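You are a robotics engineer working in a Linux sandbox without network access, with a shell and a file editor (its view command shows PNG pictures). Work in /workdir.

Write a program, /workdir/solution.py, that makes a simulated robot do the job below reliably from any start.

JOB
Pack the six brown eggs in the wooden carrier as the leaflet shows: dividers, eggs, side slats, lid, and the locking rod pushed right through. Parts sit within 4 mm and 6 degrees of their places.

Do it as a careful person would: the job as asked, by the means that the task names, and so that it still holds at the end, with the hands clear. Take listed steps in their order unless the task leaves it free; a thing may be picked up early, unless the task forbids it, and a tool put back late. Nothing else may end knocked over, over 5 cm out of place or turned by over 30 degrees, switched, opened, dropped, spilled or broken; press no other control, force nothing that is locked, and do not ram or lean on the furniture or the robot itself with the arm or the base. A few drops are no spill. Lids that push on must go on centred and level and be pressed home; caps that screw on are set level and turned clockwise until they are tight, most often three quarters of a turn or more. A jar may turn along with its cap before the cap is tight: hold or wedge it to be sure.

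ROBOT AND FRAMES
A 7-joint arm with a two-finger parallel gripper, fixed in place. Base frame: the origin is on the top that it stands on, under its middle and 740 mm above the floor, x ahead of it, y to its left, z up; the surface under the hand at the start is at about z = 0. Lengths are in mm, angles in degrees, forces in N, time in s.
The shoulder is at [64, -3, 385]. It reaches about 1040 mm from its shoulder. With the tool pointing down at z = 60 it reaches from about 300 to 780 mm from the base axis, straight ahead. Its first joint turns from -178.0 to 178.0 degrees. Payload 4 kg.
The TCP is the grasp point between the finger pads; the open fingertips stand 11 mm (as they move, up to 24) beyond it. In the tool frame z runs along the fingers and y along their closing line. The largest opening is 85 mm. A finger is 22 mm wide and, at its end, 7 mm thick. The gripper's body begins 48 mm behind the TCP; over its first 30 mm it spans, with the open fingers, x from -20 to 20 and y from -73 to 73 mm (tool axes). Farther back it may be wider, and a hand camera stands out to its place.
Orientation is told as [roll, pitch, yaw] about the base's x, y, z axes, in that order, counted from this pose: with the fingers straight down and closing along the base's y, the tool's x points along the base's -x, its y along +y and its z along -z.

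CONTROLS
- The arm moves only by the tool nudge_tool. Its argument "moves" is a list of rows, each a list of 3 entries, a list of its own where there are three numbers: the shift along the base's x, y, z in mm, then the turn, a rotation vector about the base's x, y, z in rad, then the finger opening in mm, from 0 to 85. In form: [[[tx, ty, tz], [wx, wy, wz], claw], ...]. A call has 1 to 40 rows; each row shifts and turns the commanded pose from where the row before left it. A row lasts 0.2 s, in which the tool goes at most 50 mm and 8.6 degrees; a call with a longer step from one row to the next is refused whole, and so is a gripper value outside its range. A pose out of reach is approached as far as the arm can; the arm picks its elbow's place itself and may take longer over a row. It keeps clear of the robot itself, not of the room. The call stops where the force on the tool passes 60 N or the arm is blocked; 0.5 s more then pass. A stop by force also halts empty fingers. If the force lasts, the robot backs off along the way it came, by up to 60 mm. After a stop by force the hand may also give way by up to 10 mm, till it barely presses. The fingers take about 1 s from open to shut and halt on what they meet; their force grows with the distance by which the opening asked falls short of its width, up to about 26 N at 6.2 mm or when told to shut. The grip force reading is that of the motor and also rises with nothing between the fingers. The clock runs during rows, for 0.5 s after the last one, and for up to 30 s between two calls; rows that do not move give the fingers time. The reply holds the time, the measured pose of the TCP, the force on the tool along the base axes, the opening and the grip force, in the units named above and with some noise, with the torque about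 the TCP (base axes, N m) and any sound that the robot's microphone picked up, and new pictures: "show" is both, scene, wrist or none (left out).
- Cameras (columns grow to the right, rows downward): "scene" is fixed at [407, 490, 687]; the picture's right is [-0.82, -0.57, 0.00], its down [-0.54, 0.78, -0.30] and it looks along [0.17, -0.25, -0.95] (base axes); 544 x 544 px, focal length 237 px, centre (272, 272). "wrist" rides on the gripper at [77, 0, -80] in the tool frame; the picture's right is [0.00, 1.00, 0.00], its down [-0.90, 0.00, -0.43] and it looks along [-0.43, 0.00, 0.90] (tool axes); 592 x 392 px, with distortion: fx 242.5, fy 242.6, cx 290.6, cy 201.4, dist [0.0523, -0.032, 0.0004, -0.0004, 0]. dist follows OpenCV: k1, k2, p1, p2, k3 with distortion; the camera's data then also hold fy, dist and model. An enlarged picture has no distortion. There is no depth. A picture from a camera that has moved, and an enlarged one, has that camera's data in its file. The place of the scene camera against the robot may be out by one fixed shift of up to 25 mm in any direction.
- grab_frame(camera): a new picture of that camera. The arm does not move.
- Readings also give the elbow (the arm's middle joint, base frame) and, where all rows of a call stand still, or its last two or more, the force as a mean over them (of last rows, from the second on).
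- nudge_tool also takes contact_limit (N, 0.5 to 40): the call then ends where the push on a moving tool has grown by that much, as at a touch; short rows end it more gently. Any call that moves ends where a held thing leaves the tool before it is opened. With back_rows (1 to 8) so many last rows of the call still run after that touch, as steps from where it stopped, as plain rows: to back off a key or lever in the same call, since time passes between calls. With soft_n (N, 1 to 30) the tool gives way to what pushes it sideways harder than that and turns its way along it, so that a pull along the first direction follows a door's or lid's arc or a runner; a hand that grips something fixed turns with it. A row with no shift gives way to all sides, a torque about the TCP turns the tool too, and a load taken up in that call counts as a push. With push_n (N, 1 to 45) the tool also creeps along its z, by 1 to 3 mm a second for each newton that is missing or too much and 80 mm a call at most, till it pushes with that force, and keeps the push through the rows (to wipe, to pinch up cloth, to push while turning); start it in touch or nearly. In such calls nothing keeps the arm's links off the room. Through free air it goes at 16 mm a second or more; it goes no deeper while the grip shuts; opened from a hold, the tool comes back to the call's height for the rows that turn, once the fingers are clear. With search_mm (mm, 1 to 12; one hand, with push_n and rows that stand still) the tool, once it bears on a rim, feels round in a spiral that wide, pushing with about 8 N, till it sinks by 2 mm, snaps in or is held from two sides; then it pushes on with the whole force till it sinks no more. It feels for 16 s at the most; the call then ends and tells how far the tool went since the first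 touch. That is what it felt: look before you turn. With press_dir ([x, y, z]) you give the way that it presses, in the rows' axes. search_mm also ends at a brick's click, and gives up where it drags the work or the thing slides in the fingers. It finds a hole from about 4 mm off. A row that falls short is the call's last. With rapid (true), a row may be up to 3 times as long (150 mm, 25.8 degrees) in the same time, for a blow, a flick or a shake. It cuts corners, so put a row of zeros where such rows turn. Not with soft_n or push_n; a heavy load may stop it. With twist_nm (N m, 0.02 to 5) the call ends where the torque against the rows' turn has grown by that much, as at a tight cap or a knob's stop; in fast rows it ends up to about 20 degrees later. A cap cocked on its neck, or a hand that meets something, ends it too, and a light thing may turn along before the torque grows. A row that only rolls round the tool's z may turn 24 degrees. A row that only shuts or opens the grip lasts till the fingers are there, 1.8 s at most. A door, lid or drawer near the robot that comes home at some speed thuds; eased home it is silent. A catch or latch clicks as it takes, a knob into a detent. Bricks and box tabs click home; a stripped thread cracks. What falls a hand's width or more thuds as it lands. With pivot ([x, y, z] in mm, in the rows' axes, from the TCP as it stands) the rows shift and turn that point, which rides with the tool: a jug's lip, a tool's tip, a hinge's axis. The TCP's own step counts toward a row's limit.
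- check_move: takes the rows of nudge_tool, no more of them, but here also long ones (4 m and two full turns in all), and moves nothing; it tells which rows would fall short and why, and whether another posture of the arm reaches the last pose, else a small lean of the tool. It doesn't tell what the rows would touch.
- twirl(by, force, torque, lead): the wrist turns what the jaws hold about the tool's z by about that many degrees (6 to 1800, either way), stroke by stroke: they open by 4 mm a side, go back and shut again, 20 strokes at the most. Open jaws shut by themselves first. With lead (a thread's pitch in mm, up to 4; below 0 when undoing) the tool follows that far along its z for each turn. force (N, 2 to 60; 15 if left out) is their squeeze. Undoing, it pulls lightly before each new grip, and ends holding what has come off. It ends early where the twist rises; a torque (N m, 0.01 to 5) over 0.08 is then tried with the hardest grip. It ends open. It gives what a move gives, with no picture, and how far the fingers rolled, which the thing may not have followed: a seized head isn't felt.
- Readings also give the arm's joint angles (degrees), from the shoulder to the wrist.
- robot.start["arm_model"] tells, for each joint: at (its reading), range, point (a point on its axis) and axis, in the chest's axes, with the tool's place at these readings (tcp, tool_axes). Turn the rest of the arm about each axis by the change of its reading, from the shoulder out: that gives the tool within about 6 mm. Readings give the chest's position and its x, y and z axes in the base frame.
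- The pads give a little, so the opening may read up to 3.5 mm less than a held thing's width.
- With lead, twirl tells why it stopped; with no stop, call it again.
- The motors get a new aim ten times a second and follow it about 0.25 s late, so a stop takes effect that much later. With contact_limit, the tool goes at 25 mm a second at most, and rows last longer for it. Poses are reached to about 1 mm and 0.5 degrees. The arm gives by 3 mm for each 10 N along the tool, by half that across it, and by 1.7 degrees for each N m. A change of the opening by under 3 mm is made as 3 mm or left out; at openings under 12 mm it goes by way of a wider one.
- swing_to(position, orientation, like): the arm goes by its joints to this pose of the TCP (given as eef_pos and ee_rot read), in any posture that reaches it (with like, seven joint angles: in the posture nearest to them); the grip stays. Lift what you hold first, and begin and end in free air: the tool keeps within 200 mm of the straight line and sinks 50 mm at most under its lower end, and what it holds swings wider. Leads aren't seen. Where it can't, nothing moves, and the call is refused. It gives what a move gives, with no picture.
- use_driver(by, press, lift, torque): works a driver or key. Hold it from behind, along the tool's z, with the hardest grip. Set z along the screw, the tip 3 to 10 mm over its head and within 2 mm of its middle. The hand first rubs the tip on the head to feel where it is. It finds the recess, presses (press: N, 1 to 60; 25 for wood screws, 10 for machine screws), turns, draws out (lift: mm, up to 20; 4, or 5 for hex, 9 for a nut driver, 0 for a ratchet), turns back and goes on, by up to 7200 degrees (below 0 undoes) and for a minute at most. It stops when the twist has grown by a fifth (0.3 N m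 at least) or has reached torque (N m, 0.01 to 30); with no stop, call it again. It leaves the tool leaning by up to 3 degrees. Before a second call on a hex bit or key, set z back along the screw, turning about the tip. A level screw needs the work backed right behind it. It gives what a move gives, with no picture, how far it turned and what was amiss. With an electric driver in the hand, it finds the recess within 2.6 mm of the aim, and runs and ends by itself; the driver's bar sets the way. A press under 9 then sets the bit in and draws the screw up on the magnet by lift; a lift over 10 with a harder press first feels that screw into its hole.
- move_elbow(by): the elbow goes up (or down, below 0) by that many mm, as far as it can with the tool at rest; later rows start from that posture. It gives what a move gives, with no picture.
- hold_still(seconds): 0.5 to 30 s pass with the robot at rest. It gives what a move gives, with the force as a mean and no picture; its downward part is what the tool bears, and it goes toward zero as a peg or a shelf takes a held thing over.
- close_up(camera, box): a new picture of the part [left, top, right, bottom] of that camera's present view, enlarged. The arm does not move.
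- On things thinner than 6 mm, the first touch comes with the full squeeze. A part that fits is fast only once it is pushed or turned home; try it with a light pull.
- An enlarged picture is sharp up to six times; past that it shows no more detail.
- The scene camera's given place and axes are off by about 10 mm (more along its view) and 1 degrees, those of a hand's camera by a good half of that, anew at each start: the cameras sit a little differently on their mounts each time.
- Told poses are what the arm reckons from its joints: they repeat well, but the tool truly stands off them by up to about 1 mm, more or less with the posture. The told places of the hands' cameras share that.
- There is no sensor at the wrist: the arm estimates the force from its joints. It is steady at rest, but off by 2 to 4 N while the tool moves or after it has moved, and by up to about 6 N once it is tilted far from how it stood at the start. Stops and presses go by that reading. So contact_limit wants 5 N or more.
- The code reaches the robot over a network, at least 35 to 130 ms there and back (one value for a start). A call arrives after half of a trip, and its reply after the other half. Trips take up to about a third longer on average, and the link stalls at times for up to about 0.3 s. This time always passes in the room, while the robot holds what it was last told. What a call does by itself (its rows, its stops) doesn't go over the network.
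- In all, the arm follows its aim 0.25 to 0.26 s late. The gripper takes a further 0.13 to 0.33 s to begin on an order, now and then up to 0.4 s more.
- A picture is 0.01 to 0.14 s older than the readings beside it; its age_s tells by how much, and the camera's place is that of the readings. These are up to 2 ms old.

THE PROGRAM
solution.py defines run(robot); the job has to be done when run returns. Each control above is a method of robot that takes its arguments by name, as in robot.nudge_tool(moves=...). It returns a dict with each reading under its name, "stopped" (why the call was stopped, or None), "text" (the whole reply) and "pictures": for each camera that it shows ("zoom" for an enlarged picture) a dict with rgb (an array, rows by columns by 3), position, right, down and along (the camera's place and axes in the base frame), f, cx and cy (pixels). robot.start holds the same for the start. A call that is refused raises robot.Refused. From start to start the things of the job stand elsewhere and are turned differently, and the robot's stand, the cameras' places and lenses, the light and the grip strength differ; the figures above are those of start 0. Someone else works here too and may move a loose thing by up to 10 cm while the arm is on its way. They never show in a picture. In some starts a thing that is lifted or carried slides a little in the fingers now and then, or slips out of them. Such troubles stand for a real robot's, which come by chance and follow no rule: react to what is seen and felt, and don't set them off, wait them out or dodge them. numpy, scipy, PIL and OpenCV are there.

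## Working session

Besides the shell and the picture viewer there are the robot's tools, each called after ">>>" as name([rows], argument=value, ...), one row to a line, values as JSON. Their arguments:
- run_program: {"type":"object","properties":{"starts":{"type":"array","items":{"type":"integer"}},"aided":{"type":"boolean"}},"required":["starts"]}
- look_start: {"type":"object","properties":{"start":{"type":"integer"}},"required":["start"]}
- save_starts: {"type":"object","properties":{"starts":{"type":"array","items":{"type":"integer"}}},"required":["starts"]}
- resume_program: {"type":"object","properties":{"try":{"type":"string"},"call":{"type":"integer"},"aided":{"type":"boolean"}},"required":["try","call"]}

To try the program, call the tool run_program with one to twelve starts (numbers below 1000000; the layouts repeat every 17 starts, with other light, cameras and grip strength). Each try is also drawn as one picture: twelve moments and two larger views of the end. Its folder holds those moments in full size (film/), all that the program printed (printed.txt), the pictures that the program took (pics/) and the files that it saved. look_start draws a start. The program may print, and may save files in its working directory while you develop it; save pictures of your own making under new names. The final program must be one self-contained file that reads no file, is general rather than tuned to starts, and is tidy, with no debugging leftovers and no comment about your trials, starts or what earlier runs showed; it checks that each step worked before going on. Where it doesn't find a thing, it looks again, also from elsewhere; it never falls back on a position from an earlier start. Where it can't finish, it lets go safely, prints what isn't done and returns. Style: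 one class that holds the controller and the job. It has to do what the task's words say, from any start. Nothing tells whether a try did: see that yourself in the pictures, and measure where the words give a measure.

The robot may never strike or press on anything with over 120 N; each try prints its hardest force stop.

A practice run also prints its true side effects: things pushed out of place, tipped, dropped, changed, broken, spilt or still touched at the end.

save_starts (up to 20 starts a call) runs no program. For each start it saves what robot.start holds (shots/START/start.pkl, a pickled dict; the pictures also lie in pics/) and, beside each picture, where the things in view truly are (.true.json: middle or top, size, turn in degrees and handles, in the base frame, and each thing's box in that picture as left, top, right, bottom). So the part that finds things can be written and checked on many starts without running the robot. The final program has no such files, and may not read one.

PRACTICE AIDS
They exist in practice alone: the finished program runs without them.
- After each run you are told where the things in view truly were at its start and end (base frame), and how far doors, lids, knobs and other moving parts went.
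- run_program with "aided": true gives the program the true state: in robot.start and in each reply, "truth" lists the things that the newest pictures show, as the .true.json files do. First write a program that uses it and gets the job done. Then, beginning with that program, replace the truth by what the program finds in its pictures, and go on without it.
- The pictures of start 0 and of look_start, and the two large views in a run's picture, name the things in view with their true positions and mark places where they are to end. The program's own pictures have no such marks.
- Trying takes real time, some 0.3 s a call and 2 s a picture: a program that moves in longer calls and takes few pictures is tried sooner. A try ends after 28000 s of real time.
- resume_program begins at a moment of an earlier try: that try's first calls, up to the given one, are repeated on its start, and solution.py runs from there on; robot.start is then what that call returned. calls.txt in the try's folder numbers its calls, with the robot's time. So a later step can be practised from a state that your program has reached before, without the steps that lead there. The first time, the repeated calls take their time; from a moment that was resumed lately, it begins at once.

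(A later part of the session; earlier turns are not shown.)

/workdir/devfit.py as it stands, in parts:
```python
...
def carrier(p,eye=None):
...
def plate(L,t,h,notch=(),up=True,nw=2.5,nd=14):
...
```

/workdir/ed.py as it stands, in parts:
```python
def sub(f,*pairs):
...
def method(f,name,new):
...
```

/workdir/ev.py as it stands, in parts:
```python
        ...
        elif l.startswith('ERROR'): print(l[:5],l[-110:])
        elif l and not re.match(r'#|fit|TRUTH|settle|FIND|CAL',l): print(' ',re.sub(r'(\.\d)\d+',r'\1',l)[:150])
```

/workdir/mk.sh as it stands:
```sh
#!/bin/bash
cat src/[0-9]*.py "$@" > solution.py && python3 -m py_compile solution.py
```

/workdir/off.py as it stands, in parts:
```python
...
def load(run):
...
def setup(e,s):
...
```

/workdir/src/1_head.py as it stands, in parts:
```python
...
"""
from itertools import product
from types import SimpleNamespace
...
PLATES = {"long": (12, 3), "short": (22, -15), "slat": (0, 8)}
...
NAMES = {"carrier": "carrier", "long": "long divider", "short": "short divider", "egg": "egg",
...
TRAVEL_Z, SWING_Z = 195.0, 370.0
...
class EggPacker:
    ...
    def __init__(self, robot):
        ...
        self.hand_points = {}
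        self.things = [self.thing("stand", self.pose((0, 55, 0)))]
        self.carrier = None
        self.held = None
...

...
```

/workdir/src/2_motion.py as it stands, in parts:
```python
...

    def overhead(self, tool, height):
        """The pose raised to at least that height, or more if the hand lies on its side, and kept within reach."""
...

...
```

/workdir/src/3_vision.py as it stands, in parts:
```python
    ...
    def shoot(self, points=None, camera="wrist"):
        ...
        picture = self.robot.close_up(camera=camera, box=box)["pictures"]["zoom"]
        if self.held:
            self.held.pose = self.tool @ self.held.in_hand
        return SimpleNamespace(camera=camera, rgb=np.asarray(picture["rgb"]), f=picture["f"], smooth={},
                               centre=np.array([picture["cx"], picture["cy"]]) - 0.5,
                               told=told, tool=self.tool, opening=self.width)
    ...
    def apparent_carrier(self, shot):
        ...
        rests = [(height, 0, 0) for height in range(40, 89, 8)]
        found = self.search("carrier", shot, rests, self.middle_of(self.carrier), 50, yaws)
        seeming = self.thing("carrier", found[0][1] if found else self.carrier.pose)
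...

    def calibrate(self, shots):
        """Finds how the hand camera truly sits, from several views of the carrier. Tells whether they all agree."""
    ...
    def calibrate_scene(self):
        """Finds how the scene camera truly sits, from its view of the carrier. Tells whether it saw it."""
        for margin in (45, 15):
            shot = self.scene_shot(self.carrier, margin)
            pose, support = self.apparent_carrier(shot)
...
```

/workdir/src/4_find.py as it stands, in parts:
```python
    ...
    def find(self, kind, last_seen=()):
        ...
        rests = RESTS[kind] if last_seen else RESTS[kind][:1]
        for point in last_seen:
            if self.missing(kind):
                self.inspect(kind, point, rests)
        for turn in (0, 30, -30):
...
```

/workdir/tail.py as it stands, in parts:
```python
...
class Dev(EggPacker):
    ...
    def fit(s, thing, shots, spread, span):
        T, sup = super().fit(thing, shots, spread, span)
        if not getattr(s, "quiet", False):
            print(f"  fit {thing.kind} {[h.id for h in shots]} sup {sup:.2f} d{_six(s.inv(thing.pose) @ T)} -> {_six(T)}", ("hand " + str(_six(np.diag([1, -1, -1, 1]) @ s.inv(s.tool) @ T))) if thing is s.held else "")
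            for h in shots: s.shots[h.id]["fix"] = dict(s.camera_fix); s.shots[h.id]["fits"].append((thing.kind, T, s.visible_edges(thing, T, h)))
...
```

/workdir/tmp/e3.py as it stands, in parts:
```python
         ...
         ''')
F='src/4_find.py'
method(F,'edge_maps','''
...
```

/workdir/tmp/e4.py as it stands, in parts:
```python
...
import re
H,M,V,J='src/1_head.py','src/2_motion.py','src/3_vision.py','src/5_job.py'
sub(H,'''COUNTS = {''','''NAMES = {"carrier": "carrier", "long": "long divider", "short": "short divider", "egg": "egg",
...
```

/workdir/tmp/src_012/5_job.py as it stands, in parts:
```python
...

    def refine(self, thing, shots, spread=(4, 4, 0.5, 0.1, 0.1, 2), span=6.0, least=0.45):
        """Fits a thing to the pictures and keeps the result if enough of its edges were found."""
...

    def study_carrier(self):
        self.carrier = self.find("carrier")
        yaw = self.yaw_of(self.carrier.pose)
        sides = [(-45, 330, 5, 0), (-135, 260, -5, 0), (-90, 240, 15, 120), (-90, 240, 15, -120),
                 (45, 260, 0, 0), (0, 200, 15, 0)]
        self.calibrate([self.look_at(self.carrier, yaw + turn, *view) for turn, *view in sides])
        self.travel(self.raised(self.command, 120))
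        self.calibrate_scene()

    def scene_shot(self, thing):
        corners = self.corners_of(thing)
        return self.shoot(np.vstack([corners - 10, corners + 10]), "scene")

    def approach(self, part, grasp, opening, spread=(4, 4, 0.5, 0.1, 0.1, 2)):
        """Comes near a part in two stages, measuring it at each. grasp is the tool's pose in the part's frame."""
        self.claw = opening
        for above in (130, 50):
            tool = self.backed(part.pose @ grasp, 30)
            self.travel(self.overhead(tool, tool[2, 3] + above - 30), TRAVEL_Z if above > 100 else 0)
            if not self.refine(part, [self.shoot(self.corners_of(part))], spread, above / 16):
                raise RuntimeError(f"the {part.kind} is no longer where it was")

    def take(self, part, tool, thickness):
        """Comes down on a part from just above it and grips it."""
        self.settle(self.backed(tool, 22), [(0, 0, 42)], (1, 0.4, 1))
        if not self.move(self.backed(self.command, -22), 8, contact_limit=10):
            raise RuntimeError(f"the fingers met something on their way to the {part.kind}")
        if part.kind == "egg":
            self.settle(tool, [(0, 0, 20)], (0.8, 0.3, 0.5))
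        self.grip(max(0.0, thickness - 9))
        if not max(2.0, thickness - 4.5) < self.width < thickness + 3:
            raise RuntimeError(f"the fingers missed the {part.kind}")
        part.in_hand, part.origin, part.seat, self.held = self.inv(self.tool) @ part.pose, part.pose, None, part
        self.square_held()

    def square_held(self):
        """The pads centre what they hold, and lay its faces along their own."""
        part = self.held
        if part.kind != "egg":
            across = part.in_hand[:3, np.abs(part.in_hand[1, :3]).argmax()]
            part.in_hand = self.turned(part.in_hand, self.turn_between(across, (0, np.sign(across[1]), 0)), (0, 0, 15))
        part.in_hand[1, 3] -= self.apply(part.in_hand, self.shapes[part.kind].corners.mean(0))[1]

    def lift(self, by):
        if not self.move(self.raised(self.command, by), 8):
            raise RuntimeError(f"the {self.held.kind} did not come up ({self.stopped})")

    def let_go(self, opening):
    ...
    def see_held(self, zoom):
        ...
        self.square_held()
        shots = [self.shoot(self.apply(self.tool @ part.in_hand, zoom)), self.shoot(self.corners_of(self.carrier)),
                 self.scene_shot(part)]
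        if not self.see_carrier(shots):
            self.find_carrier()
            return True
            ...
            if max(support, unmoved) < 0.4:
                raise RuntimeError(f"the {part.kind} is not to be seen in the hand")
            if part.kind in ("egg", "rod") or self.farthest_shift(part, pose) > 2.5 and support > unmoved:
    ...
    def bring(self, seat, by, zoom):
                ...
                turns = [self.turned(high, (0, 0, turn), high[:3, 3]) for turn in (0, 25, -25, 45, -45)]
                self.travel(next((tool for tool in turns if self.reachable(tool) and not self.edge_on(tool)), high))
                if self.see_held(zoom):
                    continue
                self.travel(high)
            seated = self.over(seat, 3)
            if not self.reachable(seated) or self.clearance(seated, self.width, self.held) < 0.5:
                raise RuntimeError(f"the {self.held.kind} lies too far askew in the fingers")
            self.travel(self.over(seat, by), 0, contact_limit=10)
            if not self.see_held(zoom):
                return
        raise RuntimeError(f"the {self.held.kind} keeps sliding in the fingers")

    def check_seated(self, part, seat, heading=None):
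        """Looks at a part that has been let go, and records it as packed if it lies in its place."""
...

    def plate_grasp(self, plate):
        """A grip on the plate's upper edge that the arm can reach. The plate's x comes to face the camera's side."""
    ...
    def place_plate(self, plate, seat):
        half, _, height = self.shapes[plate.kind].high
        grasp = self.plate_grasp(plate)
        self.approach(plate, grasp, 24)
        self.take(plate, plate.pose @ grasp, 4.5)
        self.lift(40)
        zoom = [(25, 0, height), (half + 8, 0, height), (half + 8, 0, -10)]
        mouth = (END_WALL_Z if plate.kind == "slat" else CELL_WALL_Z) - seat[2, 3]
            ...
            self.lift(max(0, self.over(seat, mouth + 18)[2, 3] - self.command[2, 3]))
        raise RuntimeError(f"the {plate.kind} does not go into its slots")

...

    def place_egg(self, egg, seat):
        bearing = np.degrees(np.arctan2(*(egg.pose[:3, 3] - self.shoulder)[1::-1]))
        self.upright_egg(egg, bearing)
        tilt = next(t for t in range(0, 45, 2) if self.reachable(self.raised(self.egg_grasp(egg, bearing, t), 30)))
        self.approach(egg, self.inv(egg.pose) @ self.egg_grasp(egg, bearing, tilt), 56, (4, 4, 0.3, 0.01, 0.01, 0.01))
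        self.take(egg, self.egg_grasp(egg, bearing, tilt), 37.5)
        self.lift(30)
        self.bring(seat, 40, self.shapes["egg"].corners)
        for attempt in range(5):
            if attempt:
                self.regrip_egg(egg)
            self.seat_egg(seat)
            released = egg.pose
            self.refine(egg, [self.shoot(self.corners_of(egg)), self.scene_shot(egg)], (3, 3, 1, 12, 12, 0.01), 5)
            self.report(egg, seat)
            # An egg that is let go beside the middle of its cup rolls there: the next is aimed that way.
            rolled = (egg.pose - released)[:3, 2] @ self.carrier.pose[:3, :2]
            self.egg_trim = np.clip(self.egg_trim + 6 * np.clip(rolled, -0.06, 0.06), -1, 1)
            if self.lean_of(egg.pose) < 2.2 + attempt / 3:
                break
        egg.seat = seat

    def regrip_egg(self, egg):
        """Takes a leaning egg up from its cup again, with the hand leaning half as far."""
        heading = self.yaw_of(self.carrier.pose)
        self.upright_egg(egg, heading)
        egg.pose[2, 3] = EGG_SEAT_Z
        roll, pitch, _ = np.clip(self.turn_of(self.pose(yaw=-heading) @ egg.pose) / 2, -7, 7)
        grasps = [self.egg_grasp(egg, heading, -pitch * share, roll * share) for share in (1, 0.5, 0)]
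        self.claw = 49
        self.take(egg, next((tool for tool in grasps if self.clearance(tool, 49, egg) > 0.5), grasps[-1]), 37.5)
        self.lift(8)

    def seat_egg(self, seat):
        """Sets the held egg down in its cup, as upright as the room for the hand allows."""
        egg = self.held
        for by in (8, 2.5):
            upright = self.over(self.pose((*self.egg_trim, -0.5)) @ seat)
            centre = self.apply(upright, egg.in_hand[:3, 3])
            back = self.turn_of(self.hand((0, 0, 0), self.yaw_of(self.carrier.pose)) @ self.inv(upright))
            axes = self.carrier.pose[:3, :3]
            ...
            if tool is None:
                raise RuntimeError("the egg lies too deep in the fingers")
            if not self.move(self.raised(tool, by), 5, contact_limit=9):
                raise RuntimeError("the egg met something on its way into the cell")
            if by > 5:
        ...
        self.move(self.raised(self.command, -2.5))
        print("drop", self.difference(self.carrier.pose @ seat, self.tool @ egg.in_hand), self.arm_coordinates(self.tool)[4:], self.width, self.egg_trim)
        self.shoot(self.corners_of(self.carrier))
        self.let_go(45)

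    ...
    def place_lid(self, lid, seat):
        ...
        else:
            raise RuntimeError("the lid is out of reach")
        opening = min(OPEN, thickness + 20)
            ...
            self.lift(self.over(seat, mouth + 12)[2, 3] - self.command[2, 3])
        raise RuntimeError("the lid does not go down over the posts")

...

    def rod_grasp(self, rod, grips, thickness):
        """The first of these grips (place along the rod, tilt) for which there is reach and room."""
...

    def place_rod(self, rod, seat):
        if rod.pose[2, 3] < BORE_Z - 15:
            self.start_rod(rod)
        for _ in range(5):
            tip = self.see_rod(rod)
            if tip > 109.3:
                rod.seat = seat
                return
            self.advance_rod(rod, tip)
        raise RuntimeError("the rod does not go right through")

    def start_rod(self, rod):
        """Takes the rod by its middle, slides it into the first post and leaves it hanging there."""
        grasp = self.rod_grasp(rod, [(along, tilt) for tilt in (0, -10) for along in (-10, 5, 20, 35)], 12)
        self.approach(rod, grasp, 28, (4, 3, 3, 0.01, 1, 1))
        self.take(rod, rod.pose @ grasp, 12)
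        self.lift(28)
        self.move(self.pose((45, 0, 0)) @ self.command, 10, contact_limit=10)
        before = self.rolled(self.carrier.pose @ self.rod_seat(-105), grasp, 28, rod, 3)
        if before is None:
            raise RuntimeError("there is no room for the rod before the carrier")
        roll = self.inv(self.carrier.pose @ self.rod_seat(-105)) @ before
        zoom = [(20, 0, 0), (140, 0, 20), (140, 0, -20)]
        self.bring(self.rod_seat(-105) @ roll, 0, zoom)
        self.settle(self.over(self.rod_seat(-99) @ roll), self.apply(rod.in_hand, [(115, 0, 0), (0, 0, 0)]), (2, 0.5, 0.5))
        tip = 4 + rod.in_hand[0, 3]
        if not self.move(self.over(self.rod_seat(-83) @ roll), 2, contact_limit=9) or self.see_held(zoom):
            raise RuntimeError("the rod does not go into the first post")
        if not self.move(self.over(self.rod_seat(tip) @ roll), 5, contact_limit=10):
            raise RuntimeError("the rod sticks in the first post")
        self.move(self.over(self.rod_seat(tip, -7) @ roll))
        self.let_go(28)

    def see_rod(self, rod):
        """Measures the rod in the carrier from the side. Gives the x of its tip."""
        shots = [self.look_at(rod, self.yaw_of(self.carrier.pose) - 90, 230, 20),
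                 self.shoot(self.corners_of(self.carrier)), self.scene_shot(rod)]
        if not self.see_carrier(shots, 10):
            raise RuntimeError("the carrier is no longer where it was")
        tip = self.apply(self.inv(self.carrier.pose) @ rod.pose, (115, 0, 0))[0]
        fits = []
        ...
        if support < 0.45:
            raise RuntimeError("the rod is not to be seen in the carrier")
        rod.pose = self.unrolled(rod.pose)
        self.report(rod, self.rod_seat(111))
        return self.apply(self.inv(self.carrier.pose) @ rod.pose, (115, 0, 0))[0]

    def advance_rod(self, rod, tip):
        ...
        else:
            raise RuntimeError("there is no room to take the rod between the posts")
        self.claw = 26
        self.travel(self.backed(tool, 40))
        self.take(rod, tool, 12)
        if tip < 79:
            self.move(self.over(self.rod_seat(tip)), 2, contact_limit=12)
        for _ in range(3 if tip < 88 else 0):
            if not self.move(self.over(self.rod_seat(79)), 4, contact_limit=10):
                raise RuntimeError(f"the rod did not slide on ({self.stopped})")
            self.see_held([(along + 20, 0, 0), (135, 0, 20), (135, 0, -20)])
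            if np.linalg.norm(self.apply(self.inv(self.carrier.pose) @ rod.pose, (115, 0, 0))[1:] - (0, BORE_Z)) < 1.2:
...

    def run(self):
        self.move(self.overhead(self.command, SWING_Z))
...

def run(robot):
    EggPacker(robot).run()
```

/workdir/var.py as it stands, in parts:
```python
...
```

```bash
cd /workdir && cat > tmp/e5.py <<'E'
from ed import *
import re
H,M,V,J='src/1_head.py','src/2_motion.py','src/3_vision.py','src/5_job.py'
sub(V,'self.middle_of(self.carrier), 50, yaws','self.middle_of(self.carrier), 100, yaws','for margin in (45, 15)','for margin in (55, 15)')
method(J,'study_carrier','''
    def study_carrier(self):
        """Finds the carrier, with its x pointing away from the robot, and calibrates both cameras on it."""
        sides = [(-45, 330, 5, 0), (-135, 260, -5, 0), (-90, 240, 15, 120), (-90, 240, 15, -120),
                 (45, 260, 0, 0), (0, 200, 15, 0)]
        last_seen = []
        for attempt in range(4):
            self.carrier = self.find("carrier", last_seen)
            bearing = self.bearing_of(self.carrier.pose[:3, 3])
            yaw = bearing + self.wrap(self.yaw_of(self.carrier.pose) - bearing, 180)
            self.set_carrier(self.pose((*self.carrier.pose[:2, 3], 0), yaw))
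            if self.calibrate([self.look_at(self.carrier, yaw + turn, *view) for turn, *view in sides]):
                self.travel(self.from_arm_coordinates((bearing - 25 * attempt, 300, 340, bearing, 0, 0)))
                if self.calibrate_scene() and self.see_carrier([self.look_at(self.carrier, yaw, 250)], 1):
                    return
            last_seen = [self.middle_of(self.carrier)]
            self.forget([self.carrier])
            self.carrier, self.camera_fix = None, {"wrist": np.eye(4), "scene": np.eye(4)}
        raise RuntimeError("the cameras could not be calibrated on the carrier")

    def find_carrier(self):
        """Finds the carrier again after it has been moved; by its lid, once that is on."""
        packed = [self.carrier] + [thing for thing in self.things if thing.seat is not None]
        mark = next((thing for thing in packed if thing.kind == "lid"), self.carrier)
        self.forget(packed)
        try:
            found = self.find(mark.kind, [self.middle_of(mark)])
        finally:
            self.things += packed
        self.forget([found])
        yaw = self.yaw_of(self.carrier.pose)
        yaw += self.wrap(self.yaw_of(found.pose) - yaw, 180)
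        self.set_carrier(self.pose((*found.pose[:2, 3], 0), yaw))
''')
method(J,'scene_shot','')
method(J,'approach','''
    def resting_spread(self, part, play):
        """The spread for a part that may have been pushed about on what it rests on."""
        upright = np.abs(part.pose[2, :3]) > 0.7
        return (*np.where(upright, 0.5, play), *np.where(upright, play / 2, 0.1))

    def approach(self, part, grasp, opening, spread=None):
        """Comes near a part in two stages, measuring it at each. grasp is the tool's pose in the part's frame."""
        self.grip(opening)
        for above, go in ((100, self.travel), (20, self.reach)):
            tool = self.backed(part.pose @ grasp, 30)
            go(self.within_reach(self.raised(tool, above)))
            if not self.refine(part, [self.shoot(self.corners_of(part))], spread or self.resting_spread(part, 4), 2 + above / 16):
                raise RuntimeError("it is no longer where it was")
''')
method(M,'overhead','''
    def within_reach(self, tool):
        """The pose, moved toward the robot or away from it as far as the arm's length demands."""
        coordinates = self.arm_coordinates(tool)
        limits = np.square(self.wrist_range) - self.wrist_of(tool)[2] ** 2
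        coordinates[1] = np.clip(coordinates[1], *np.sqrt(np.maximum(limits, 0)))
        return self.from_arm_coordinates(coordinates)

    def overhead(self, tool, height):
        """The pose raised to at least that height, or more if the hand lies on its side."""
        rise = height + 80 * max(0.0, 2 * abs(tool[2, 1]) - 1) - tool[2, 3]
        return self.within_reach(self.raised(tool, rise)) if rise > 1 else tool
''')
method(J,'take','''
    def take(self, part, tool, thickness):
        """Comes down on a part from just above it and grips it."""
        opening = self.claw
        self.settle(self.backed(tool, 22), [(0, 0, 42)], (1, 0.4, 0.8))
        if self.move(self.backed(self.command, -22), 8, contact_limit=10):
            if part.kind == "egg" or self.lean_of(part.pose) > 45:
                self.settle(tool, [(0, 0, 20)], (0.8, 0.3, 0.5))
        elif np.linalg.norm((self.tool - tool)[:3, 3]) > 2.5 or not self.move(self.backed(self.command, 0.5)):
            raise RuntimeError("the fingers met something on their way to it")
        self.grip(max(0.0, thickness - 9))
        if not max(2.0, thickness - 4.5) < self.width < 1.15 * thickness + 2:
            self.grip(opening)
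            raise RuntimeError("the fingers missed it")
        part.in_hand, part.origin, self.held = self.inv(self.tool) @ part.pose, part.pose, part
        self.square_held()
''')
method(J,'lift','''
    def lift(self, by):
        self.reach(self.raised(self.command, by), 8)
''')
sub(J,'def refine(self, thing, shots, spread=(4, 4, 0.5, 0.1, 0.1, 2), span=6.0, least=0.45)','def refine(self, thing, shots, spread, span, least=0.45)',
'self.shapes[part.kind].corners.mean(0))[1]','self.shapes[part.kind].middle)[1]',
'''        shots = [self.shoot(self.apply(self.tool @ part.in_hand, zoom)), self.shoot(self.corners_of(self.carrier)),
                 self.scene_shot(part)]
''','''        shots = [self.shoot(self.apply(self.tool @ part.in_hand, zoom)),
                 self.shoot(self.corners_of(self.carrier), "scene" if part.kind == "rod" else "wrist"),
                 self.scene_shot(part)]
''','f"the {part.kind} is not to be seen in the hand"','"it is not to be seen in the hand"',
'f"the {self.held.kind} lies too far askew in the fingers"','"it lies too far askew in the fingers"',
'f"the {self.held.kind} keeps sliding in the fingers"','"it keeps sliding in the fingers"',
'self.travel(self.over(seat, by), 0, contact_limit=10)','self.reach(self.over(seat, by), contact_limit=10)',
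'''                self.travel(next((tool for tool in turns if self.reachable(tool) and not self.edge_on(tool)), high))
                if self.see_held(zoom):
                    continue
                self.travel(high)
''','''                shown = next((tool for tool in turns if self.reachable(tool) and not self.edge_on(tool)), turns[0])
                self.travel(shown)
                if self.see_held(zoom):
                    continue
                if shown is not turns[0]:
                    self.travel(high)
''')
method(J,'check_seated','''
    def is_seated(self, part, seat):
        """Whether a part lies in its seat, either way round."""
        place = self.carrier.pose @ seat
        if part.kind == "egg":
            return np.linalg.norm((part.pose - place)[:3, 3]) < 3.5 and self.lean_of(part.pose) < 5
        return min(self.farthest_shift(part, place @ self.pose(yaw=turn)) for turn in (0, 180)) < 4

    def check_seated(self, part, seat):
        """Looks whether a part that has been let go lies in its seat."""
        shots = [self.look_at(self.carrier, self.yaw_of(self.tool), 250), self.scene_shot(self.carrier)]
        self.see_carrier(shots)
        part.pose = self.carrier.pose @ seat
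        if not self.refine(part, shots, (3, 3, 3, 1, 1, 1), 4) or not self.is_seated(part, seat):
            raise RuntimeError("it is not in its place")
''')
method(J,'plate_grasp','''
    def plate_grasps(self, plate, seat):
        """The grips on a plate's upper edge that leave room for the hand at its seat, the best first."""
        tilt, offset = PLATES[plate.kind]
        half, _, height = self.shapes[plate.kind].high
        options = sorted(product(range(-21, 31, 3), range(-54, 55, 6)), key=lambda o: abs(o[0] - 1) + abs(o[1]) * 2)
        grasps = [self.backed(self.hand((offset + shift, 0, height - 17), 0, tilt + lean), self.tip_length(4))
                  for lean, shift in options if abs(offset + shift) < half - 12]
        return [grasp for grasp in grasps if self.free(self.carrier.pose @ seat @ grasp, 5, plate)]

    def plate_hold(self, plate, pose, grasps):
        """The first of the grips that can be had on a plate at that pose, with the pose turned to suit it; else None."""
        holds = ((pose @ self.pose(yaw=turn), grasp) for grasp in grasps for turn in (0, 180))
        return next((hold for hold in holds if pose[2, 2] > -0.1 and self.free(hold[0] @ hold[1], 24, plate, 1.5)), None)

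    def lay_on_post(self, plate, grasps):
        """Lays a fallen plate on top of a post of the carrier, where the fingers can get at its faces."""
        middle = self.shapes[plate.kind].middle
        side = self.bearing_of(self.carrier.pose[:3, 3]) - self.yaw_of(self.carrier.pose)
        rests = [self.pose((x, 0, POST_Z + 2.2), side + turn, 0, 90) @ self.pose(-middle)
                 for turn in (-25, -10, -40, 5, -55) for x in (90, -90)]
        rests = [rest for rest in rests if self.plate_hold(plate, self.carrier.pose @ rest, grasps)]
        for depth, along, roll, heading, turn, rest in product((7, 1.2), (0, 15, -15, 30, -30), (90, -90, 180, 0), (0, 180),
                                                               (0, 180), rests):
            thickness = 2 * middle[2] if roll % 180 else 4.5
            grasp = self.pose(middle, roll=roll) @ self.backed(self.hand((along, 0, -depth), heading), self.tip_length(thickness))
            seat = rest @ self.pose(yaw=turn)
            if all(self.free(pose @ grasp, thickness + 8, plate, 0) for pose in (plate.pose, self.carrier.pose @ seat)):
                break
        else:
            raise RuntimeError("it lies where the fingers cannot get at it")
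        self.approach(plate, grasp, thickness + 8)
        self.take(plate, plate.pose @ grasp, thickness)
        self.lift(40)
        self.bring(seat, 10, self.shapes[plate.kind].corners)
        self.settle(self.over(seat, 3), [self.apply(plate.in_hand, middle)], (0.7, 0.7, 0.7))
        self.move(self.raised(self.command, -3), 1, contact_limit=8)
        self.let_go(thickness + 8)
        plate.pose = self.carrier.pose @ seat
        if not self.refine(plate, [self.look_at(plate, self.yaw_of(self.tool), 220)], self.resting_spread(plate, 6), 8):
            raise RuntimeError("it did not stay on the post")
''')
sub(J,'''        grasp = self.plate_grasp(plate)
        self.approach(plate, grasp, 24)
        self.take(plate, plate.pose @ grasp, 4.5)
        self.lift(40)
''','''        if plate.kind == "slat" and self.lean_of(plate.pose) > 90:
            plate.pose = plate.pose @ self.pose((0, 0, height), roll=180)
        grasps = self.plate_grasps(plate, seat)
        hold = self.plate_hold(plate, plate.pose, grasps)
        if hold is None:
            self.lay_on_post(plate, grasps)
            hold = self.plate_hold(plate, plate.pose, grasps)
        if hold is None:
            raise RuntimeError("it is out of reach")
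        plate.pose, grasp = hold
        self.approach(plate, grasp, 24)
        self.take(plate, plate.pose @ grasp, 4.5)
        self.reach(self.pose(25 * plate.pose[2, 2] * plate.pose[:3, 2] + (0, 0, 15)) @ self.command, 8)
''','f"the {plate.kind} does not go into its slots"','"it does not go into its slots"')
method(J,'place_egg','''
    def place_egg(self, egg, seat):
        cell = (self.carrier.pose @ seat)[:3, 3]
        if np.linalg.norm(egg.pose[:3, 3] - cell) > 8 or self.lean_of(egg.pose) > 25:
            self.fetch_egg(egg, seat)
        for attempt in range(8):
            if not self.held:
                self.regrip_egg(egg)
            self.seat_egg(seat)
            released = egg.pose
            seen = self.refine(egg, [self.shoot(self.corners_of(egg)), self.scene_shot(egg)], (3, 3, 1, 12, 12, 0.01), 5)
            if not seen or self.lean_of(egg.pose) > 25:
                raise RuntimeError("it did not stay upright in its cell")
            # An egg that is let go beside the middle of its cup rolls there: the next is aimed that way.
            rolled = (egg.pose - released)[:3, 2] @ self.carrier.pose[:3, :2]
            self.egg_trim = np.clip(self.egg_trim + 6 * np.clip(rolled, -0.06, 0.06), -1, 1)
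            if self.lean_of(egg.pose) < 2.2 + attempt / 3:
                return
        if not self.is_seated(egg, seat):
            raise RuntimeError("it keeps leaning in its cell")

    def on_board(self, egg):
        return self.lean_of(egg.pose) < 10 and np.linalg.norm((egg.pose - self.carrier.pose)[:2, 3]) > 85

    def fetch_egg(self, egg, seat):
        self.cups += [other.pose[:3, 3] for other in self.loose("egg") if self.on_board(other)]
        for _ in range(3):
            if not self.on_board(egg):
                self.stand_egg(egg)
        bearing = self.bearing_of(egg.pose[:3, 3])
        self.upright_egg(egg, bearing)
        tilt = next((t for t in range(0, 45, 2) if self.reachable(self.raised(self.egg_grasp(egg, bearing, t), 30))), None)
        if tilt is None or not self.on_board(egg):
            raise RuntimeError("it does not stand within reach")
        self.approach(egg, self.inv(egg.pose) @ self.egg_grasp(egg, bearing, tilt), 56, (4, 4, 0.3, 0.01, 0.01, 0.01))
        self.take(egg, self.egg_grasp(egg, bearing, tilt), 37.5)
        self.lift(30)
        self.bring(seat, 40, self.shapes["egg"].corners)

    def stand_egg(self, egg):
        """Takes a fallen egg round its waist, and stands it as upright as it can in a free cup of the egg board."""
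        grips = [(self.backed(self.hand(egg.pose[:3, 3], heading, tilt), self.tip_length(41) + short), short)
                 for heading, tilt, short in product(range(0, 360, 10), range(-20, 41, 10), (-5, 3, 8, 12.5))]
        grips.sort(key=lambda grip: (egg.pose[:3, 2] @ grip[0][:3, 2] + 2 * abs(egg.pose[:3, 2] @ grip[0][:3, 1])
                                     + grip[1] / 20 + 0.5 * grip[0][2, 2]))
        tool, short = next((grip for grip in grips if self.free(grip[0], 50, egg, 0, BOARD_Z)), (None, 0))
        if tool is None:
            raise RuntimeError("it lies where the fingers cannot get at it")
        grasp = self.inv(egg.pose) @ tool
        self.approach(egg, grasp, 50)
        self.take(egg, egg.pose @ grasp, min(41, 45 - 0.7 * short))
        self.lift(70)
        self.refine(egg, [self.shoot(self.apply(self.tool @ egg.in_hand, self.shapes["egg"].corners)), self.scene_shot(egg)],
                    (4, 4, 4, 15, 15, 0.01), 6)
        egg.in_hand = self.inv(self.tool) @ egg.pose
        cups = [cup for cup in np.unique(np.round(self.cups), axis=0) if self.gap(cup[None], egg) > 19]
        for share, turn, cup in product(np.linspace(1, 0, 9), (0, 30, -30, 60, -60, 90, -90, 120, -120), cups):
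            pose = self.hand((0, 0, 0), self.bearing_of(cup) + turn) @ egg.in_hand
            pose[:3, 3] = cup
            tool = self.turned(pose, share * self.turn_between(pose[:3, 2], (0, 0, 1)), cup) @ self.inv(egg.in_hand)
            if self.free(tool, 50, egg, 3, BOARD_Z):
                break
        else:
            raise RuntimeError("there is no free cup to stand it in")
        self.travel(self.raised(tool, 35))
        self.move(tool, 5, contact_limit=8)
        self.let_go(50)
        shots = [self.look_at(egg, self.bearing_of(cup), 220, 20, aside) for aside in (-90, 90)]
        for span in (10, 4):
            if not self.refine(egg, shots, (6, 6, 6, 25, 25, 0.01), span):
                raise RuntimeError("it did not stay in the cup")
''')
sub(J,'''        print("drop", self.difference(self.carrier.pose @ seat, self.tool @ egg.in_hand), self.arm_coordinates(self.tool)[4:], self.width, self.egg_trim)
        self.shoot(self.corners_of(self.carrier))
''','','"the egg lies too deep in the fingers"','"it lies too deep in the fingers"','"the egg met something on its way into the cell"','"it met something on its way into the cell"',
'"the lid is out of reach"','"it is out of reach"','"the lid does not go down over the posts"','"it does not go down over the posts"',
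'''        self.report(rod, self.rod_seat(111))
''','')
method(J,'rolled','''
    def rolled(self, pose, grasp, rod, room):
        """The rod's pose, rolled no farther than it takes for the hand to have reach and room; else None."""
        poses = (self.unrolled(pose) @ self.pose(roll=roll)
                 for roll in sorted(range(-40, 41, 4), key=lambda angle: abs(angle - 1) * (1 + (angle < 0))))
        return next((each for each in poses if self.free(each @ grasp, 28, rod, room)), None)
''')
method(J,'rod_grasp','''
    def rod_grasp(self, rod):
        """A grip near the rod's middle for which there is reach and room."""
        for (depth, room), tilt, along in product(((10, 8), (6, 1)), (0, -10), (-10, 5, 20, 35)):
            grasp = self.backed(self.hand((along, 0, 0), 0, tilt), self.tip_length(12) - depth)
            pose = self.rolled(rod.pose, grasp, rod, room)
            if pose is not None:
                rod.pose = pose
                return grasp
        raise RuntimeError("it is out of reach")
''')
method(J,'place_rod','''
    def place_rod(self, rod, seat):
        if rod.pose[2, 3] < BORE_Z - 15:
            self.start_rod(rod)
        for _ in range(5):
            tip = self.see_rod(rod)
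            if tip > self.apply(seat, (115, 0, 0))[0] - 1.7:
                return
            self.advance_rod(rod, tip)
        raise RuntimeError("it does not go right through")
''')
method(J,'start_rod','''
    def start_rod(self, rod):
        """Takes the rod by its middle, slides it into the first post and leaves it hanging there."""
        grasp = self.rod_grasp(rod)
        self.approach(rod, grasp, 28, (4, 3, 3, 0.01, 1, 1))
        self.take(rod, rod.pose @ grasp, 12)
        self.lift(28)
        # The knob may lie under the plate that the robot stands on.
        overlap = self.corners_of(self.stand)[:, 0].max() + 15 - self.corners_of(rod)[:, 0].min()
        self.move(self.pose((max(overlap, 0), 0, 0)) @ self.command, 10, contact_limit=10)
        before = self.rolled(self.carrier.pose @ self.rod_seat(-105), grasp, rod, 3)
        if before is None:
            raise RuntimeError("there is no room for it before the carrier")
        roll = self.inv(self.carrier.pose @ self.rod_seat(-105)) @ before
        zoom = [(20, 0, 0), (140, 0, 20), (140, 0, -20)]
        for _ in range(4):
            self.bring(self.rod_seat(-105) @ roll, 0, zoom)
            self.settle(self.over(self.rod_seat(-99) @ roll), self.apply(rod.in_hand, [(115, 0, 0), (0, 0, 0)]), (2, 0.5, 0.5))
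            if self.move(self.over(self.rod_seat(-83) @ roll), 2, contact_limit=9) and not self.see_held(zoom):
                tip = 4 + rod.in_hand[0, 3]
                if self.move(self.over(self.rod_seat(tip) @ roll), 5, contact_limit=10):
                    self.move(self.over(self.rod_seat(tip, -7) @ roll))
                    return self.let_go(28)
            self.reach(self.over(self.rod_seat(-108) @ roll), 5)
        raise RuntimeError("it does not go into the first post")
''')
sub(J,'''            raise RuntimeError("the carrier is no longer where it was")
        tip =''','''            raise RuntimeError("the carrier is no longer where it was")
        tip =''','"the rod is not to be seen in the carrier"','"it is not to be seen in the carrier"','"there is no room to take the rod between the posts"','"there is no room to take it between the posts"',
'''        self.claw = 26
''','''        self.grip(26)
''','''        self.take(rod, tool, 12)
        if tip < 79''','''        self.take(rod, tool, 12)
        rod.origin = None
        if tip < 79''','''            if not self.move(self.over(self.rod_seat(79)), 4, contact_limit=10):
                raise RuntimeError(f"the rod did not slide on ({self.stopped})")
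''','''            self.reach(self.over(self.rod_seat(79)), 4, contact_limit=10)
''','''        part = self.held
        self.square_held()
''','''        part = self.held
        if not self.holding():
            raise RuntimeError("it has slipped from the fingers")
        self.square_held()
''','''    def square_held(self):''','''    def holding(self):
        return self.held is not None and self.width > self.claw + 1.5

    def square_held(self):''')
s=open(J).read();s=s[:s.index('    def run(self):')]+'''    def put_back(self):
        """Sets what is still held down where it was taken from, and draws the open hand back."""
        part = self.held
        if self.holding() and part.origin is not None:
            tool = part.origin @ self.inv(part.in_hand)
            with suppress(RuntimeError, self.robot.Refused):
                if np.linalg.norm((tool - self.tool)[:3, 3]) > 25:
                    self.travel(self.raised(tool, 90))
                self.move(tool, 5, contact_limit=8)
        self.let_go(self.width + 10 if part else self.claw)

    def pack(self, kind, place, seat):
        """Finds a part and puts it in its seat. After a mishap it looks at everything anew and begins again."""
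        last_seen = []
        for _ in range(7):
            part = self.find(kind, last_seen)
            try:
                if not self.is_seated(part, seat):
                    place(part, seat)
                part.seat = seat
                return
            except (RuntimeError, self.robot.Refused) as trouble:
                print(f"Trouble with the {NAMES[kind]}: {trouble}.")
                if self.held:
                    part.pose = self.tool @ part.in_hand
                places = [self.middle_of(part)]
                self.put_back()
                places += [self.middle_of(thing) for thing in [part, *self.loose(kind)]]
                last_seen = [np.array([*point[:2], 30]) for point in places]
                self.look_over(kind)
        raise RuntimeError(f"the {NAMES[kind]} could not be put in its place")

    def look_over(self, kind):
        """Forgets where the loose parts of a kind were, and checks on the carrier and the plates' rack."""
        racks = self.loose("rack") if kind in PLATES else []
        self.forget(racks + [thing for each in (PLATES if racks else [kind]) for thing in self.loose(each)])
        yaw = self.yaw_of(self.carrier.pose)
        if not self.see_carrier([self.look_at(self.carrier, yaw, 280), self.scene_shot(self.carrier)], 8):
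            self.find_carrier()
        for rack in racks:
            self.inspect("rack", self.middle_of(rack), RESTS["rack"])

    def run(self):
        steps = [("long", self.place_plate, self.pose((0, 0, FLOOR_Z)))]
        steps += [("short", self.place_plate, self.pose((x, 0, FLOOR_Z), -90)) for x in (-NOTCH_X, NOTCH_X)]
        steps += [("egg", self.place_egg, self.pose((*cell, EGG_SEAT_Z))) for cell in CELLS]
        steps += [("slat", self.place_plate, self.pose((0, y, CELL_WALL_Z))) for y in (GROOVE_Y, -GROOVE_Y)]
        steps += [("lid", self.place_lid, self.pose((0, 0, END_WALL_Z))), ("rod", self.place_rod, self.rod_seat(111))]
        try:
            self.move(self.overhead(self.command, SWING_Z))
            self.study_carrier()
            while steps:
                self.pack(*steps[0])
                steps.pop(0)
            print("The carrier is packed and locked.")
        except (RuntimeError, self.robot.Refused) as trouble:
            print(f"Stopped: {trouble}. Not done: {', '.join(NAMES[step[0]] for step in steps)}.")
            self.put_back()
        self.move(self.overhead(self.command, 260))


def run(robot):
    EggPacker(robot).run()
'''
open(J,'w').write(s)
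sub(J,'''        self.held.pose = self.tool @ self.held.in_hand
        self.held = None
''','''        if self.held:
            self.held.pose = self.tool @ self.held.in_hand
        self.held = None
''')
sub(H,'from itertools','from contextlib import suppress\nfrom itertools','''        self.things = [self.thing("stand", self.pose((0, 55, 0)))]
''','''        self.stand = self.thing("stand", self.pose((0, 55, 0)))
        self.things = [self.stand]
''')
sub('src/4_find.py','''        for point in last_seen:
            if self.missing(kind):
''','''        for index, point in enumerate(last_seen):
            if self.missing(kind) and all(np.linalg.norm(point - other) > 30 for other in last_seen[:index]):
''')
# dev tail
s=open('tail.py').read()
s=s[:s.index('    def calibrate(s')]+'''    def _q(name):
        def f(s, *a, **k):
            was = getattr(s, "quiet", False); s.quiet = True
            try: return getattr(EggPacker, name)(s, *a, **k)
            finally: s.quiet = was
        return f
    def calibrate(s, shots):
        s.quiet = True; ok = super().calibrate(shots); s.quiet = False; print("CAL", ok, _six(s.camera_fix["wrist"]), _six(s.carrier.pose)); return ok
    def apparent_carrier(s, shot):
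        was = getattr(s, "quiet", False); s.quiet = True; r = super().apparent_carrier(shot); s.quiet = was
        if not was: print("CAL scene", shot.id, round(r[1], 2))
        return r
    def note(s, guesses, shots, spread):
        n = len(s.things); s.quiet = True; s.log = []; super().note(guesses, shots, spread); s.quiet = False
        print("  cand", [h.id for h in shots], *[f"{k}:{sup:.2f}{[int(v) for v in _six(T)]}".replace(" ", "") for sup, k, T in sorted(s.log[1::2], key=lambda e: -e[0])[:9]])
        for t in s.things[n:]:
            print("  noted", t.kind, _six(t.pose))
            for h in shots: s.shots[h.id]["fits"].append((t.kind, t.pose, s.visible_edges(t, t.pose, h)))
    def survey(s, turn): print("SURVEY", turn); return super().survey(turn)
    def find(s, kind, last_seen=()): print("FIND", kind, len(last_seen)); return super().find(kind, last_seen)
    def find_carrier(s): print("REFIND carrier"); return super().find_carrier()
    def pack(s, kind, place, seat):
        if kind not in KINDS: return
        super().pack(kind, place, seat)
        t = next(t for t in s.things if t.seat is seat); print("RESULT", kind, _six(s.inv(s.carrier.pose @ seat) @ t.pose), "call", s.robot.n)
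'''+s[s.index('def run(robot)'):]
s=s.replace('''        if not getattr(s, "quiet", False):
            print(f"  fit''','''        getattr(s, "log", []).append((sup, thing.kind, T))
        if not getattr(s, "quiet", False):
            print(f"  fit''')
open('tail.py','w').write(s)
sub('ev.py',"#|fit|TRUTH","#|fit|cand|noted|TRUTH")
E
python3 tmp/e5.py && ./mk.sh tail.py var.py && cat > tmp/t5.py <<'E'
from off import *
e,S=load('012_start9');setup(e,S[20]);e.things=[t for t in e.things if t.kind in('stand','carrier')]
for cp in (e.carrier.pose,e.pose((480,89,0),71),e.pose((544,83,0),24)):
  e.carrier.pose=cp
  for kind,seat in (('long',e.pose((0,0,FLOOR_Z))),('short',e.pose((-29,0,FLOOR_Z),-90)),('slat',e.pose((0,GROOVE_Y,41)))):
    p=e.thing(kind,np.eye(4));t0=time.time();G=e.plate_grasps(p,seat);t1=time.time()
    d=lambda g:(round(e.backed(g,-e.tip_length(4))[0,3]),round(np.degrees(np.arcsin(g[0,2]))))
    middle=e.shapes[kind].middle;side=e.bearing_of(cp[:3,3])-e.yaw_of(cp)
    R=[e.plate_hold(p,cp@e.pose((x, 0, POST_Z + 2.2), side + turn, 0, 90) @ e.pose(-middle),G) for turn in (-25, -10, -40, 5, -55) for x in (90, -90)]
    print(kind,len(G),d(G[0]),round(t1-t0,1),round(time.time()-t1,1),[r and d(r[1]) for r in R]);r=next(r for r in R if r);print('    ',e.posture(r[0]@r[1]))
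E
python3 tmp/t5.py
```

```text
long 118 (3, 12) 0.5 0.7 [(27, 12), (27, 12), (27, 12), (27, 12), (-27, 21), (33, 12), (21, 6), (21, 12), (33, 0), (33, 0)]
     [-26.52  82.37   0.    88.42 -67.37  93.56 -98.51]
short 55 (-15, 22) 0.4 0.2 [(-15, 34), (-15, 34), (-21, 22), (-15, 34), (-27, 22), (-27, 16), (-15, 34), (-15, 34), (-33, 22), (-33, 22)]
     [ -25.79   91.85    0.    128.16   71.29 -105.04  -52.5 ]
slat 277 (8, 0) 0.5 1.2 [(26, 12), (20, -12), (20, 0), (20, 0), (20, -21), (26, -6), (20, 0), (20, 0), (38, 0), (38, 0)]
     [-26.68  82.4    0.    88.17 -67.23  93.67 -98.71]
long 119 (3, 12) 0.7 0.9 [(33, 0), (33, 0), (33, 0), (-27, 21), (33, 0), (33, 0), (33, 9), (27, -3), (33, 0), (33, 12)]
     [-22.3   82.3    0.   106.24 -80.84  88.63 -81.57]
short 51 (-15, 22) 0.4 0.4 [(-33, 25), (-33, 22), (-33, 19), (-27, 22), (-39, 1), (-33, 22), (-21, 25), (-21, 22), (-27, 19), (-27, 22)]
     [ -15.87   87.25    0.     63.66  -65.23  103.12 -116.2 ]
slat 313 (8, 0) 0.5 1.9 [(38, 3), (38, 0), (26, -12), (26, -12), (38, 0), (38, 0), (32, 0), (26, 0), (20, -21), (20, -21)]
     [-22.15  82.07   0.   104.13 -77.96  88.7  -83.93]
long 119 (3, 12) 0.6 0.6 [(27, 12), (27, 12), (21, 12), (21, 12), (33, 9), (33, 12), (21, -6), (21, 6), (33, 0), (33, 21)]
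     [ -21.29   86.34    0.     67.15  -73.77   97.93 -115.37]
short 55 (-15, 22) 0.4 0.2 [(-21, 16), (-15, 34), (-15, 34), (-15, 34), (-21, 25), (-21, 22), (-15, 34), (-15, 34), (-33, 22), (-33, 22)]
     [-22.8   81.85   0.   100.2   81.54 -90.3  -87.98]
slat 313 (8, 0) 0.5 1.1 [(26, 3), (20, -3), (20, 0), (20, 0), (32, 0), (26, 0), (20, -3), (20, 0), (32, -6), (32, -3)]
     [ -22.82   83.73    0.     79.18  -79.91   93.08 -106.82]
```

```bash
cd /workdir
./mk.sh tail.py var.py
```

```text
(no output)
```

>>> run_program(starts=[10,13,14], aided=true)

```text
start 10: the program ran to its end; ended at 53 s after 37 calls; force stops 0; side effects: none; picture: runs/013_start10/film.png
truly, at the start (base frame, mm): egg carrier middle [488.0, 32.0, 64.0], turned 47.0 degrees; long divider middle [332.0, -226.0, 24.0], turned 44.0 degrees; short divider middle [388.0, -283.0, 24.0], turned 44.0 degrees; side slat middle [304.0, -197.0, 26.0], turned 44.0 degrees; short divider middle [360.0, -254.0, 24.0], turned 44.0 degrees; side slat middle [276.0, -169.0, 26.0], turned 44.0 degrees; brown egg middle [692.0, 107.0, 37.0], turned 45.0 degrees; brown egg middle [745.0, 160.0, 37.0], turned 45.0 degrees; brown egg middle [798.0, 212.0, 37.0], turned 45.0 degrees; brown egg middle [745.0, 53.0, 37.0], turned 45.0 degrees; brown egg middle [798.0, 106.0, 37.0], turned 45.0 degrees; brown egg middle [851.0, 159.0, 37.0], turned 45.0 degrees; carrier lid middle [685.0, 340.0, 15.0], turned 53.0 degrees; locking rod middle [227.0, -60.0, 28.0], turned -21.0 degrees; carrier leaflet middle [386.0, 352.0, 133.0], turned 50.0 degrees; egg board middle [771.0, 133.0, 7.0], turned 45.0 degrees
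truly, at the end (base frame, mm): egg carrier middle [488.0, 32.0, 64.0], turned 47.0 degrees; long divider middle [332.0, -226.0, 24.0], turned 44.0 degrees; short divider middle [388.0, -283.0, 24.0], turned 44.0 degrees; side slat middle [304.0, -197.0, 26.0], turned 44.0 degrees; short divider middle [360.0, -254.0, 24.0], turned 44.0 degrees; side slat middle [276.0, -169.0, 26.0], turned 44.0 degrees; brown egg middle [692.0, 107.0, 37.0], turned 45.0 degrees; brown egg middle [745.0, 160.0, 37.0], turned 45.0 degrees; brown egg middle [798.0, 212.0, 37.0], turned 45.0 degrees; brown egg middle [745.0, 53.0, 37.0], turned 45.0 degrees; brown egg middle [798.0, 106.0, 37.0], turned 45.0 degrees; brown egg middle [851.0, 159.0, 37.0], turned 45.0 degrees; carrier lid middle [685.0, 340.0, 15.0], turned 53.0 degrees; locking rod middle [227.0, -60.0, 28.0], turned -21.0 degrees; rod rest middle [226.0, -61.0, 15.0], turned 69.0 degrees

start 13: the program ran to its end; ended at 51 s after 37 calls; force stops 0; side effects: none; picture: runs/013_start13/film.png
truly, at the start (base frame, mm): egg carrier middle [487.0, 74.0, 64.0], turned 68.0 degrees; long divider middle [300.0, -199.0, 24.0], turned 43.0 degrees; short divider middle [354.0, -258.0, 24.0], turned 43.0 degrees; side slat middle [273.0, -169.0, 26.0], turned 43.0 degrees; short divider middle [327.0, -228.0, 24.0], turned 43.0 degrees; side slat middle [246.0, -140.0, 26.0], turned 43.0 degrees; brown egg middle [665.0, 166.0, 37.0], turned 55.0 degrees; brown egg middle [708.0, 227.0, 37.0], turned 55.0 degrees; brown egg middle [752.0, 288.0, 37.0], turned 55.0 degrees; brown egg middle [726.0, 122.0, 37.0], turned 55.0 degrees; brown egg middle [770.0, 184.0, 37.0], turned 55.0 degrees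; brown egg middle [813.0, 245.0, 37.0], turned 55.0 degrees; carrier lid middle [604.0, 343.0, 15.0], turned 42.0 degrees; locking rod middle [225.0, 14.0, 28.0], turned -48.0 degrees; carrier leaflet middle [281.0, 326.0, 133.0], turned 48.0 degrees; rod rest middle [224.0, 14.0, 15.0], turned 42.0 degrees
truly, at the end (base frame, mm): egg carrier middle [487.0, 74.0, 64.0], turned 68.0 degrees; long divider middle [300.0, -199.0, 24.0], turned 43.0 degrees; short divider middle [354.0, -258.0, 24.0], turned 43.0 degrees; side slat middle [273.0, -169.0, 26.0], turned 43.0 degrees; short divider middle [327.0, -228.0, 24.0], turned 43.0 degrees; side slat middle [246.0, -140.0, 26.0], turned 43.0 degrees; brown egg middle [665.0, 166.0, 37.0], turned 55.0 degrees; brown egg middle [708.0, 227.0, 37.0], turned 55.0 degrees; brown egg middle [752.0, 288.0, 37.0], turned 55.0 degrees; brown egg middle [726.0, 122.0, 37.0], turned 55.0 degrees; brown egg middle [770.0, 184.0, 37.0], turned 55.0 degrees; brown egg middle [813.0, 245.0, 37.0], turned 55.0 degrees; carrier lid middle [604.0, 343.0, 15.0], turned 42.0 degrees; locking rod middle [225.0, 14.0, 28.0], turned -48.0 degrees; rod rest middle [224.0, 14.0, 15.0], turned 42.0 degrees

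start 14: the program ran to its end; ended at 45 s after 36 calls; force stops 0; side effects: none; picture: runs/013_start14/film.png
truly, at the start (base frame, mm): egg carrier middle [480.0, 89.0, 64.0], turned 71.0 degrees; long divider middle [300.0, -210.0, 24.0], turned 55.0 degrees; short divider middle [366.0, -256.0, 24.0], turned 55.0 degrees; side slat middle [267.0, -188.0, 26.0], turned 55.0 degrees; short divider middle [333.0, -233.0, 24.0], turned 55.0 degrees; side slat middle [234.0, -165.0, 26.0], turned 55.0 degrees; brown egg middle [666.0, 166.0, 37.0], turned 55.0 degrees; brown egg middle [709.0, 227.0, 37.0], turned 55.0 degrees; brown egg middle [753.0, 288.0, 37.0], turned 55.0 degrees; brown egg middle [727.0, 122.0, 37.0], turned 55.0 degrees; brown egg middle [771.0, 184.0, 37.0], turned 55.0 degrees; brown egg middle [814.0, 245.0, 37.0], turned 55.0 degrees; carrier lid middle [587.0, 320.0, 15.0], turned 47.0 degrees; locking rod middle [198.0, -43.0, 28.0], turned -56.0 degrees; egg board middle [740.0, 205.0, 7.0], turned 55.0 degrees; slotted board middle [300.0, -210.0, 9.0], turned 55.0 degrees
truly, at the end (base frame, mm): egg carrier middle [480.0, 89.0, 64.0], turned 71.0 degrees; long divider middle [300.0, -210.0, 24.0], turned 55.0 degrees; short divider middle [366.0, -256.0, 24.0], turned 55.0 degrees; side slat middle [267.0, -188.0, 26.0], turned 55.0 degrees; short divider middle [333.0, -233.0, 24.0], turned 55.0 degrees; side slat middle [234.0, -165.0, 26.0], turned 55.0 degrees; brown egg middle [666.0, 166.0, 37.0], turned 55.0 degrees; brown egg middle [709.0, 227.0, 37.0], turned 55.0 degrees; brown egg middle [753.0, 288.0, 37.0], turned 55.0 degrees; brown egg middle [727.0, 122.0, 37.0], turned 55.0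 degrees; brown egg middle [771.0, 184.0, 37.0], turned 55.0 degrees; brown egg middle [814.0, 245.0, 37.0], turned 55.0 degrees; carrier lid middle [587.0, 320.0, 15.0], turned 47.0 degrees; locking rod middle [198.0, -43.0, 28.0], turned -56.0 degrees; rod rest middle [197.0, -43.0, 15.0], turned 35.0 degrees
```

```bash
cd /workdir && grep ERROR runs/013_start14/printed.txt; grep '^ #' runs/013_start14/printed.txt | sed -E 's/ F.* q/ q/' | head -12
```

```text
 #1 nudge t1.8 p[570.8, -52.8, 369.9] r[0.2, 0.0, -0.1] q[23, 36, 54, 74, -29, 83, -151]  
 #2 swing t6.1 p[604.8, 104.9, 386.4] r[0.3, 9.7, 116.2] q[16, 33, 1, 64, 9, 80, -80]  
 #3 swing t10.9 p[604.1, 382.0, 401.1] r[-0.1, 18.2, -145.1] q[34, 37, -1, 57, 0, 67, 0]  
 #4 nudge t12.1 p[604.5, 381.6, 400.5] r[-0.1, 18.1, -145.2] q[34, 37, -1, 57, 0, 67, 0]  
 #6 swing t14.1 p[714.9, 115.6, 400.6] r[-0.2, 17.9, -170.0] q[10, 37, 0, 56, 0, 67, 0]  
 #7 nudge t15.3 p[714.8, 116.1, 400.7] r[-0.1, 18.0, -170.0] q[10, 37, 0, 56, 0, 67, 0]  
 #9 swing t17.4 p[702.9, -171.4, 400.7] r[-0.2, 17.9, 165.1] q[-15, 37, 0, 56, 0, 68, 0]  
 #10 nudge t18.5 p[702.8, -171.5, 400.8] r[-0.1, 17.9, 165.2] q[-15, 37, 0, 56, 0, 68, 0]  
 #12 swing t20.1 p[650.7, -306.5, 401.2] r[0.1, 17.9, 152.7] q[-27, 37, 0, 56, 0, 68, 0]  
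 #13 swing t21.5 p[570.1, -427.0, 400.9] r[0.0, 18.0, 140.0] q[-40, 37, 0, 56, 0, 67, 0]  
 #14 nudge t22.7 p[570.1, -427.0, 400.9] r[0.1, 18.0, 140.1] q[-39, 37, 0, 56, 0, 67, 0]  
 #16 swing t24.3 p[459.6, -426.1, 400.6] r[-0.2, 14.3, 133.2] q[-45, 28, 2, 72, -1, 65, 1]  
```

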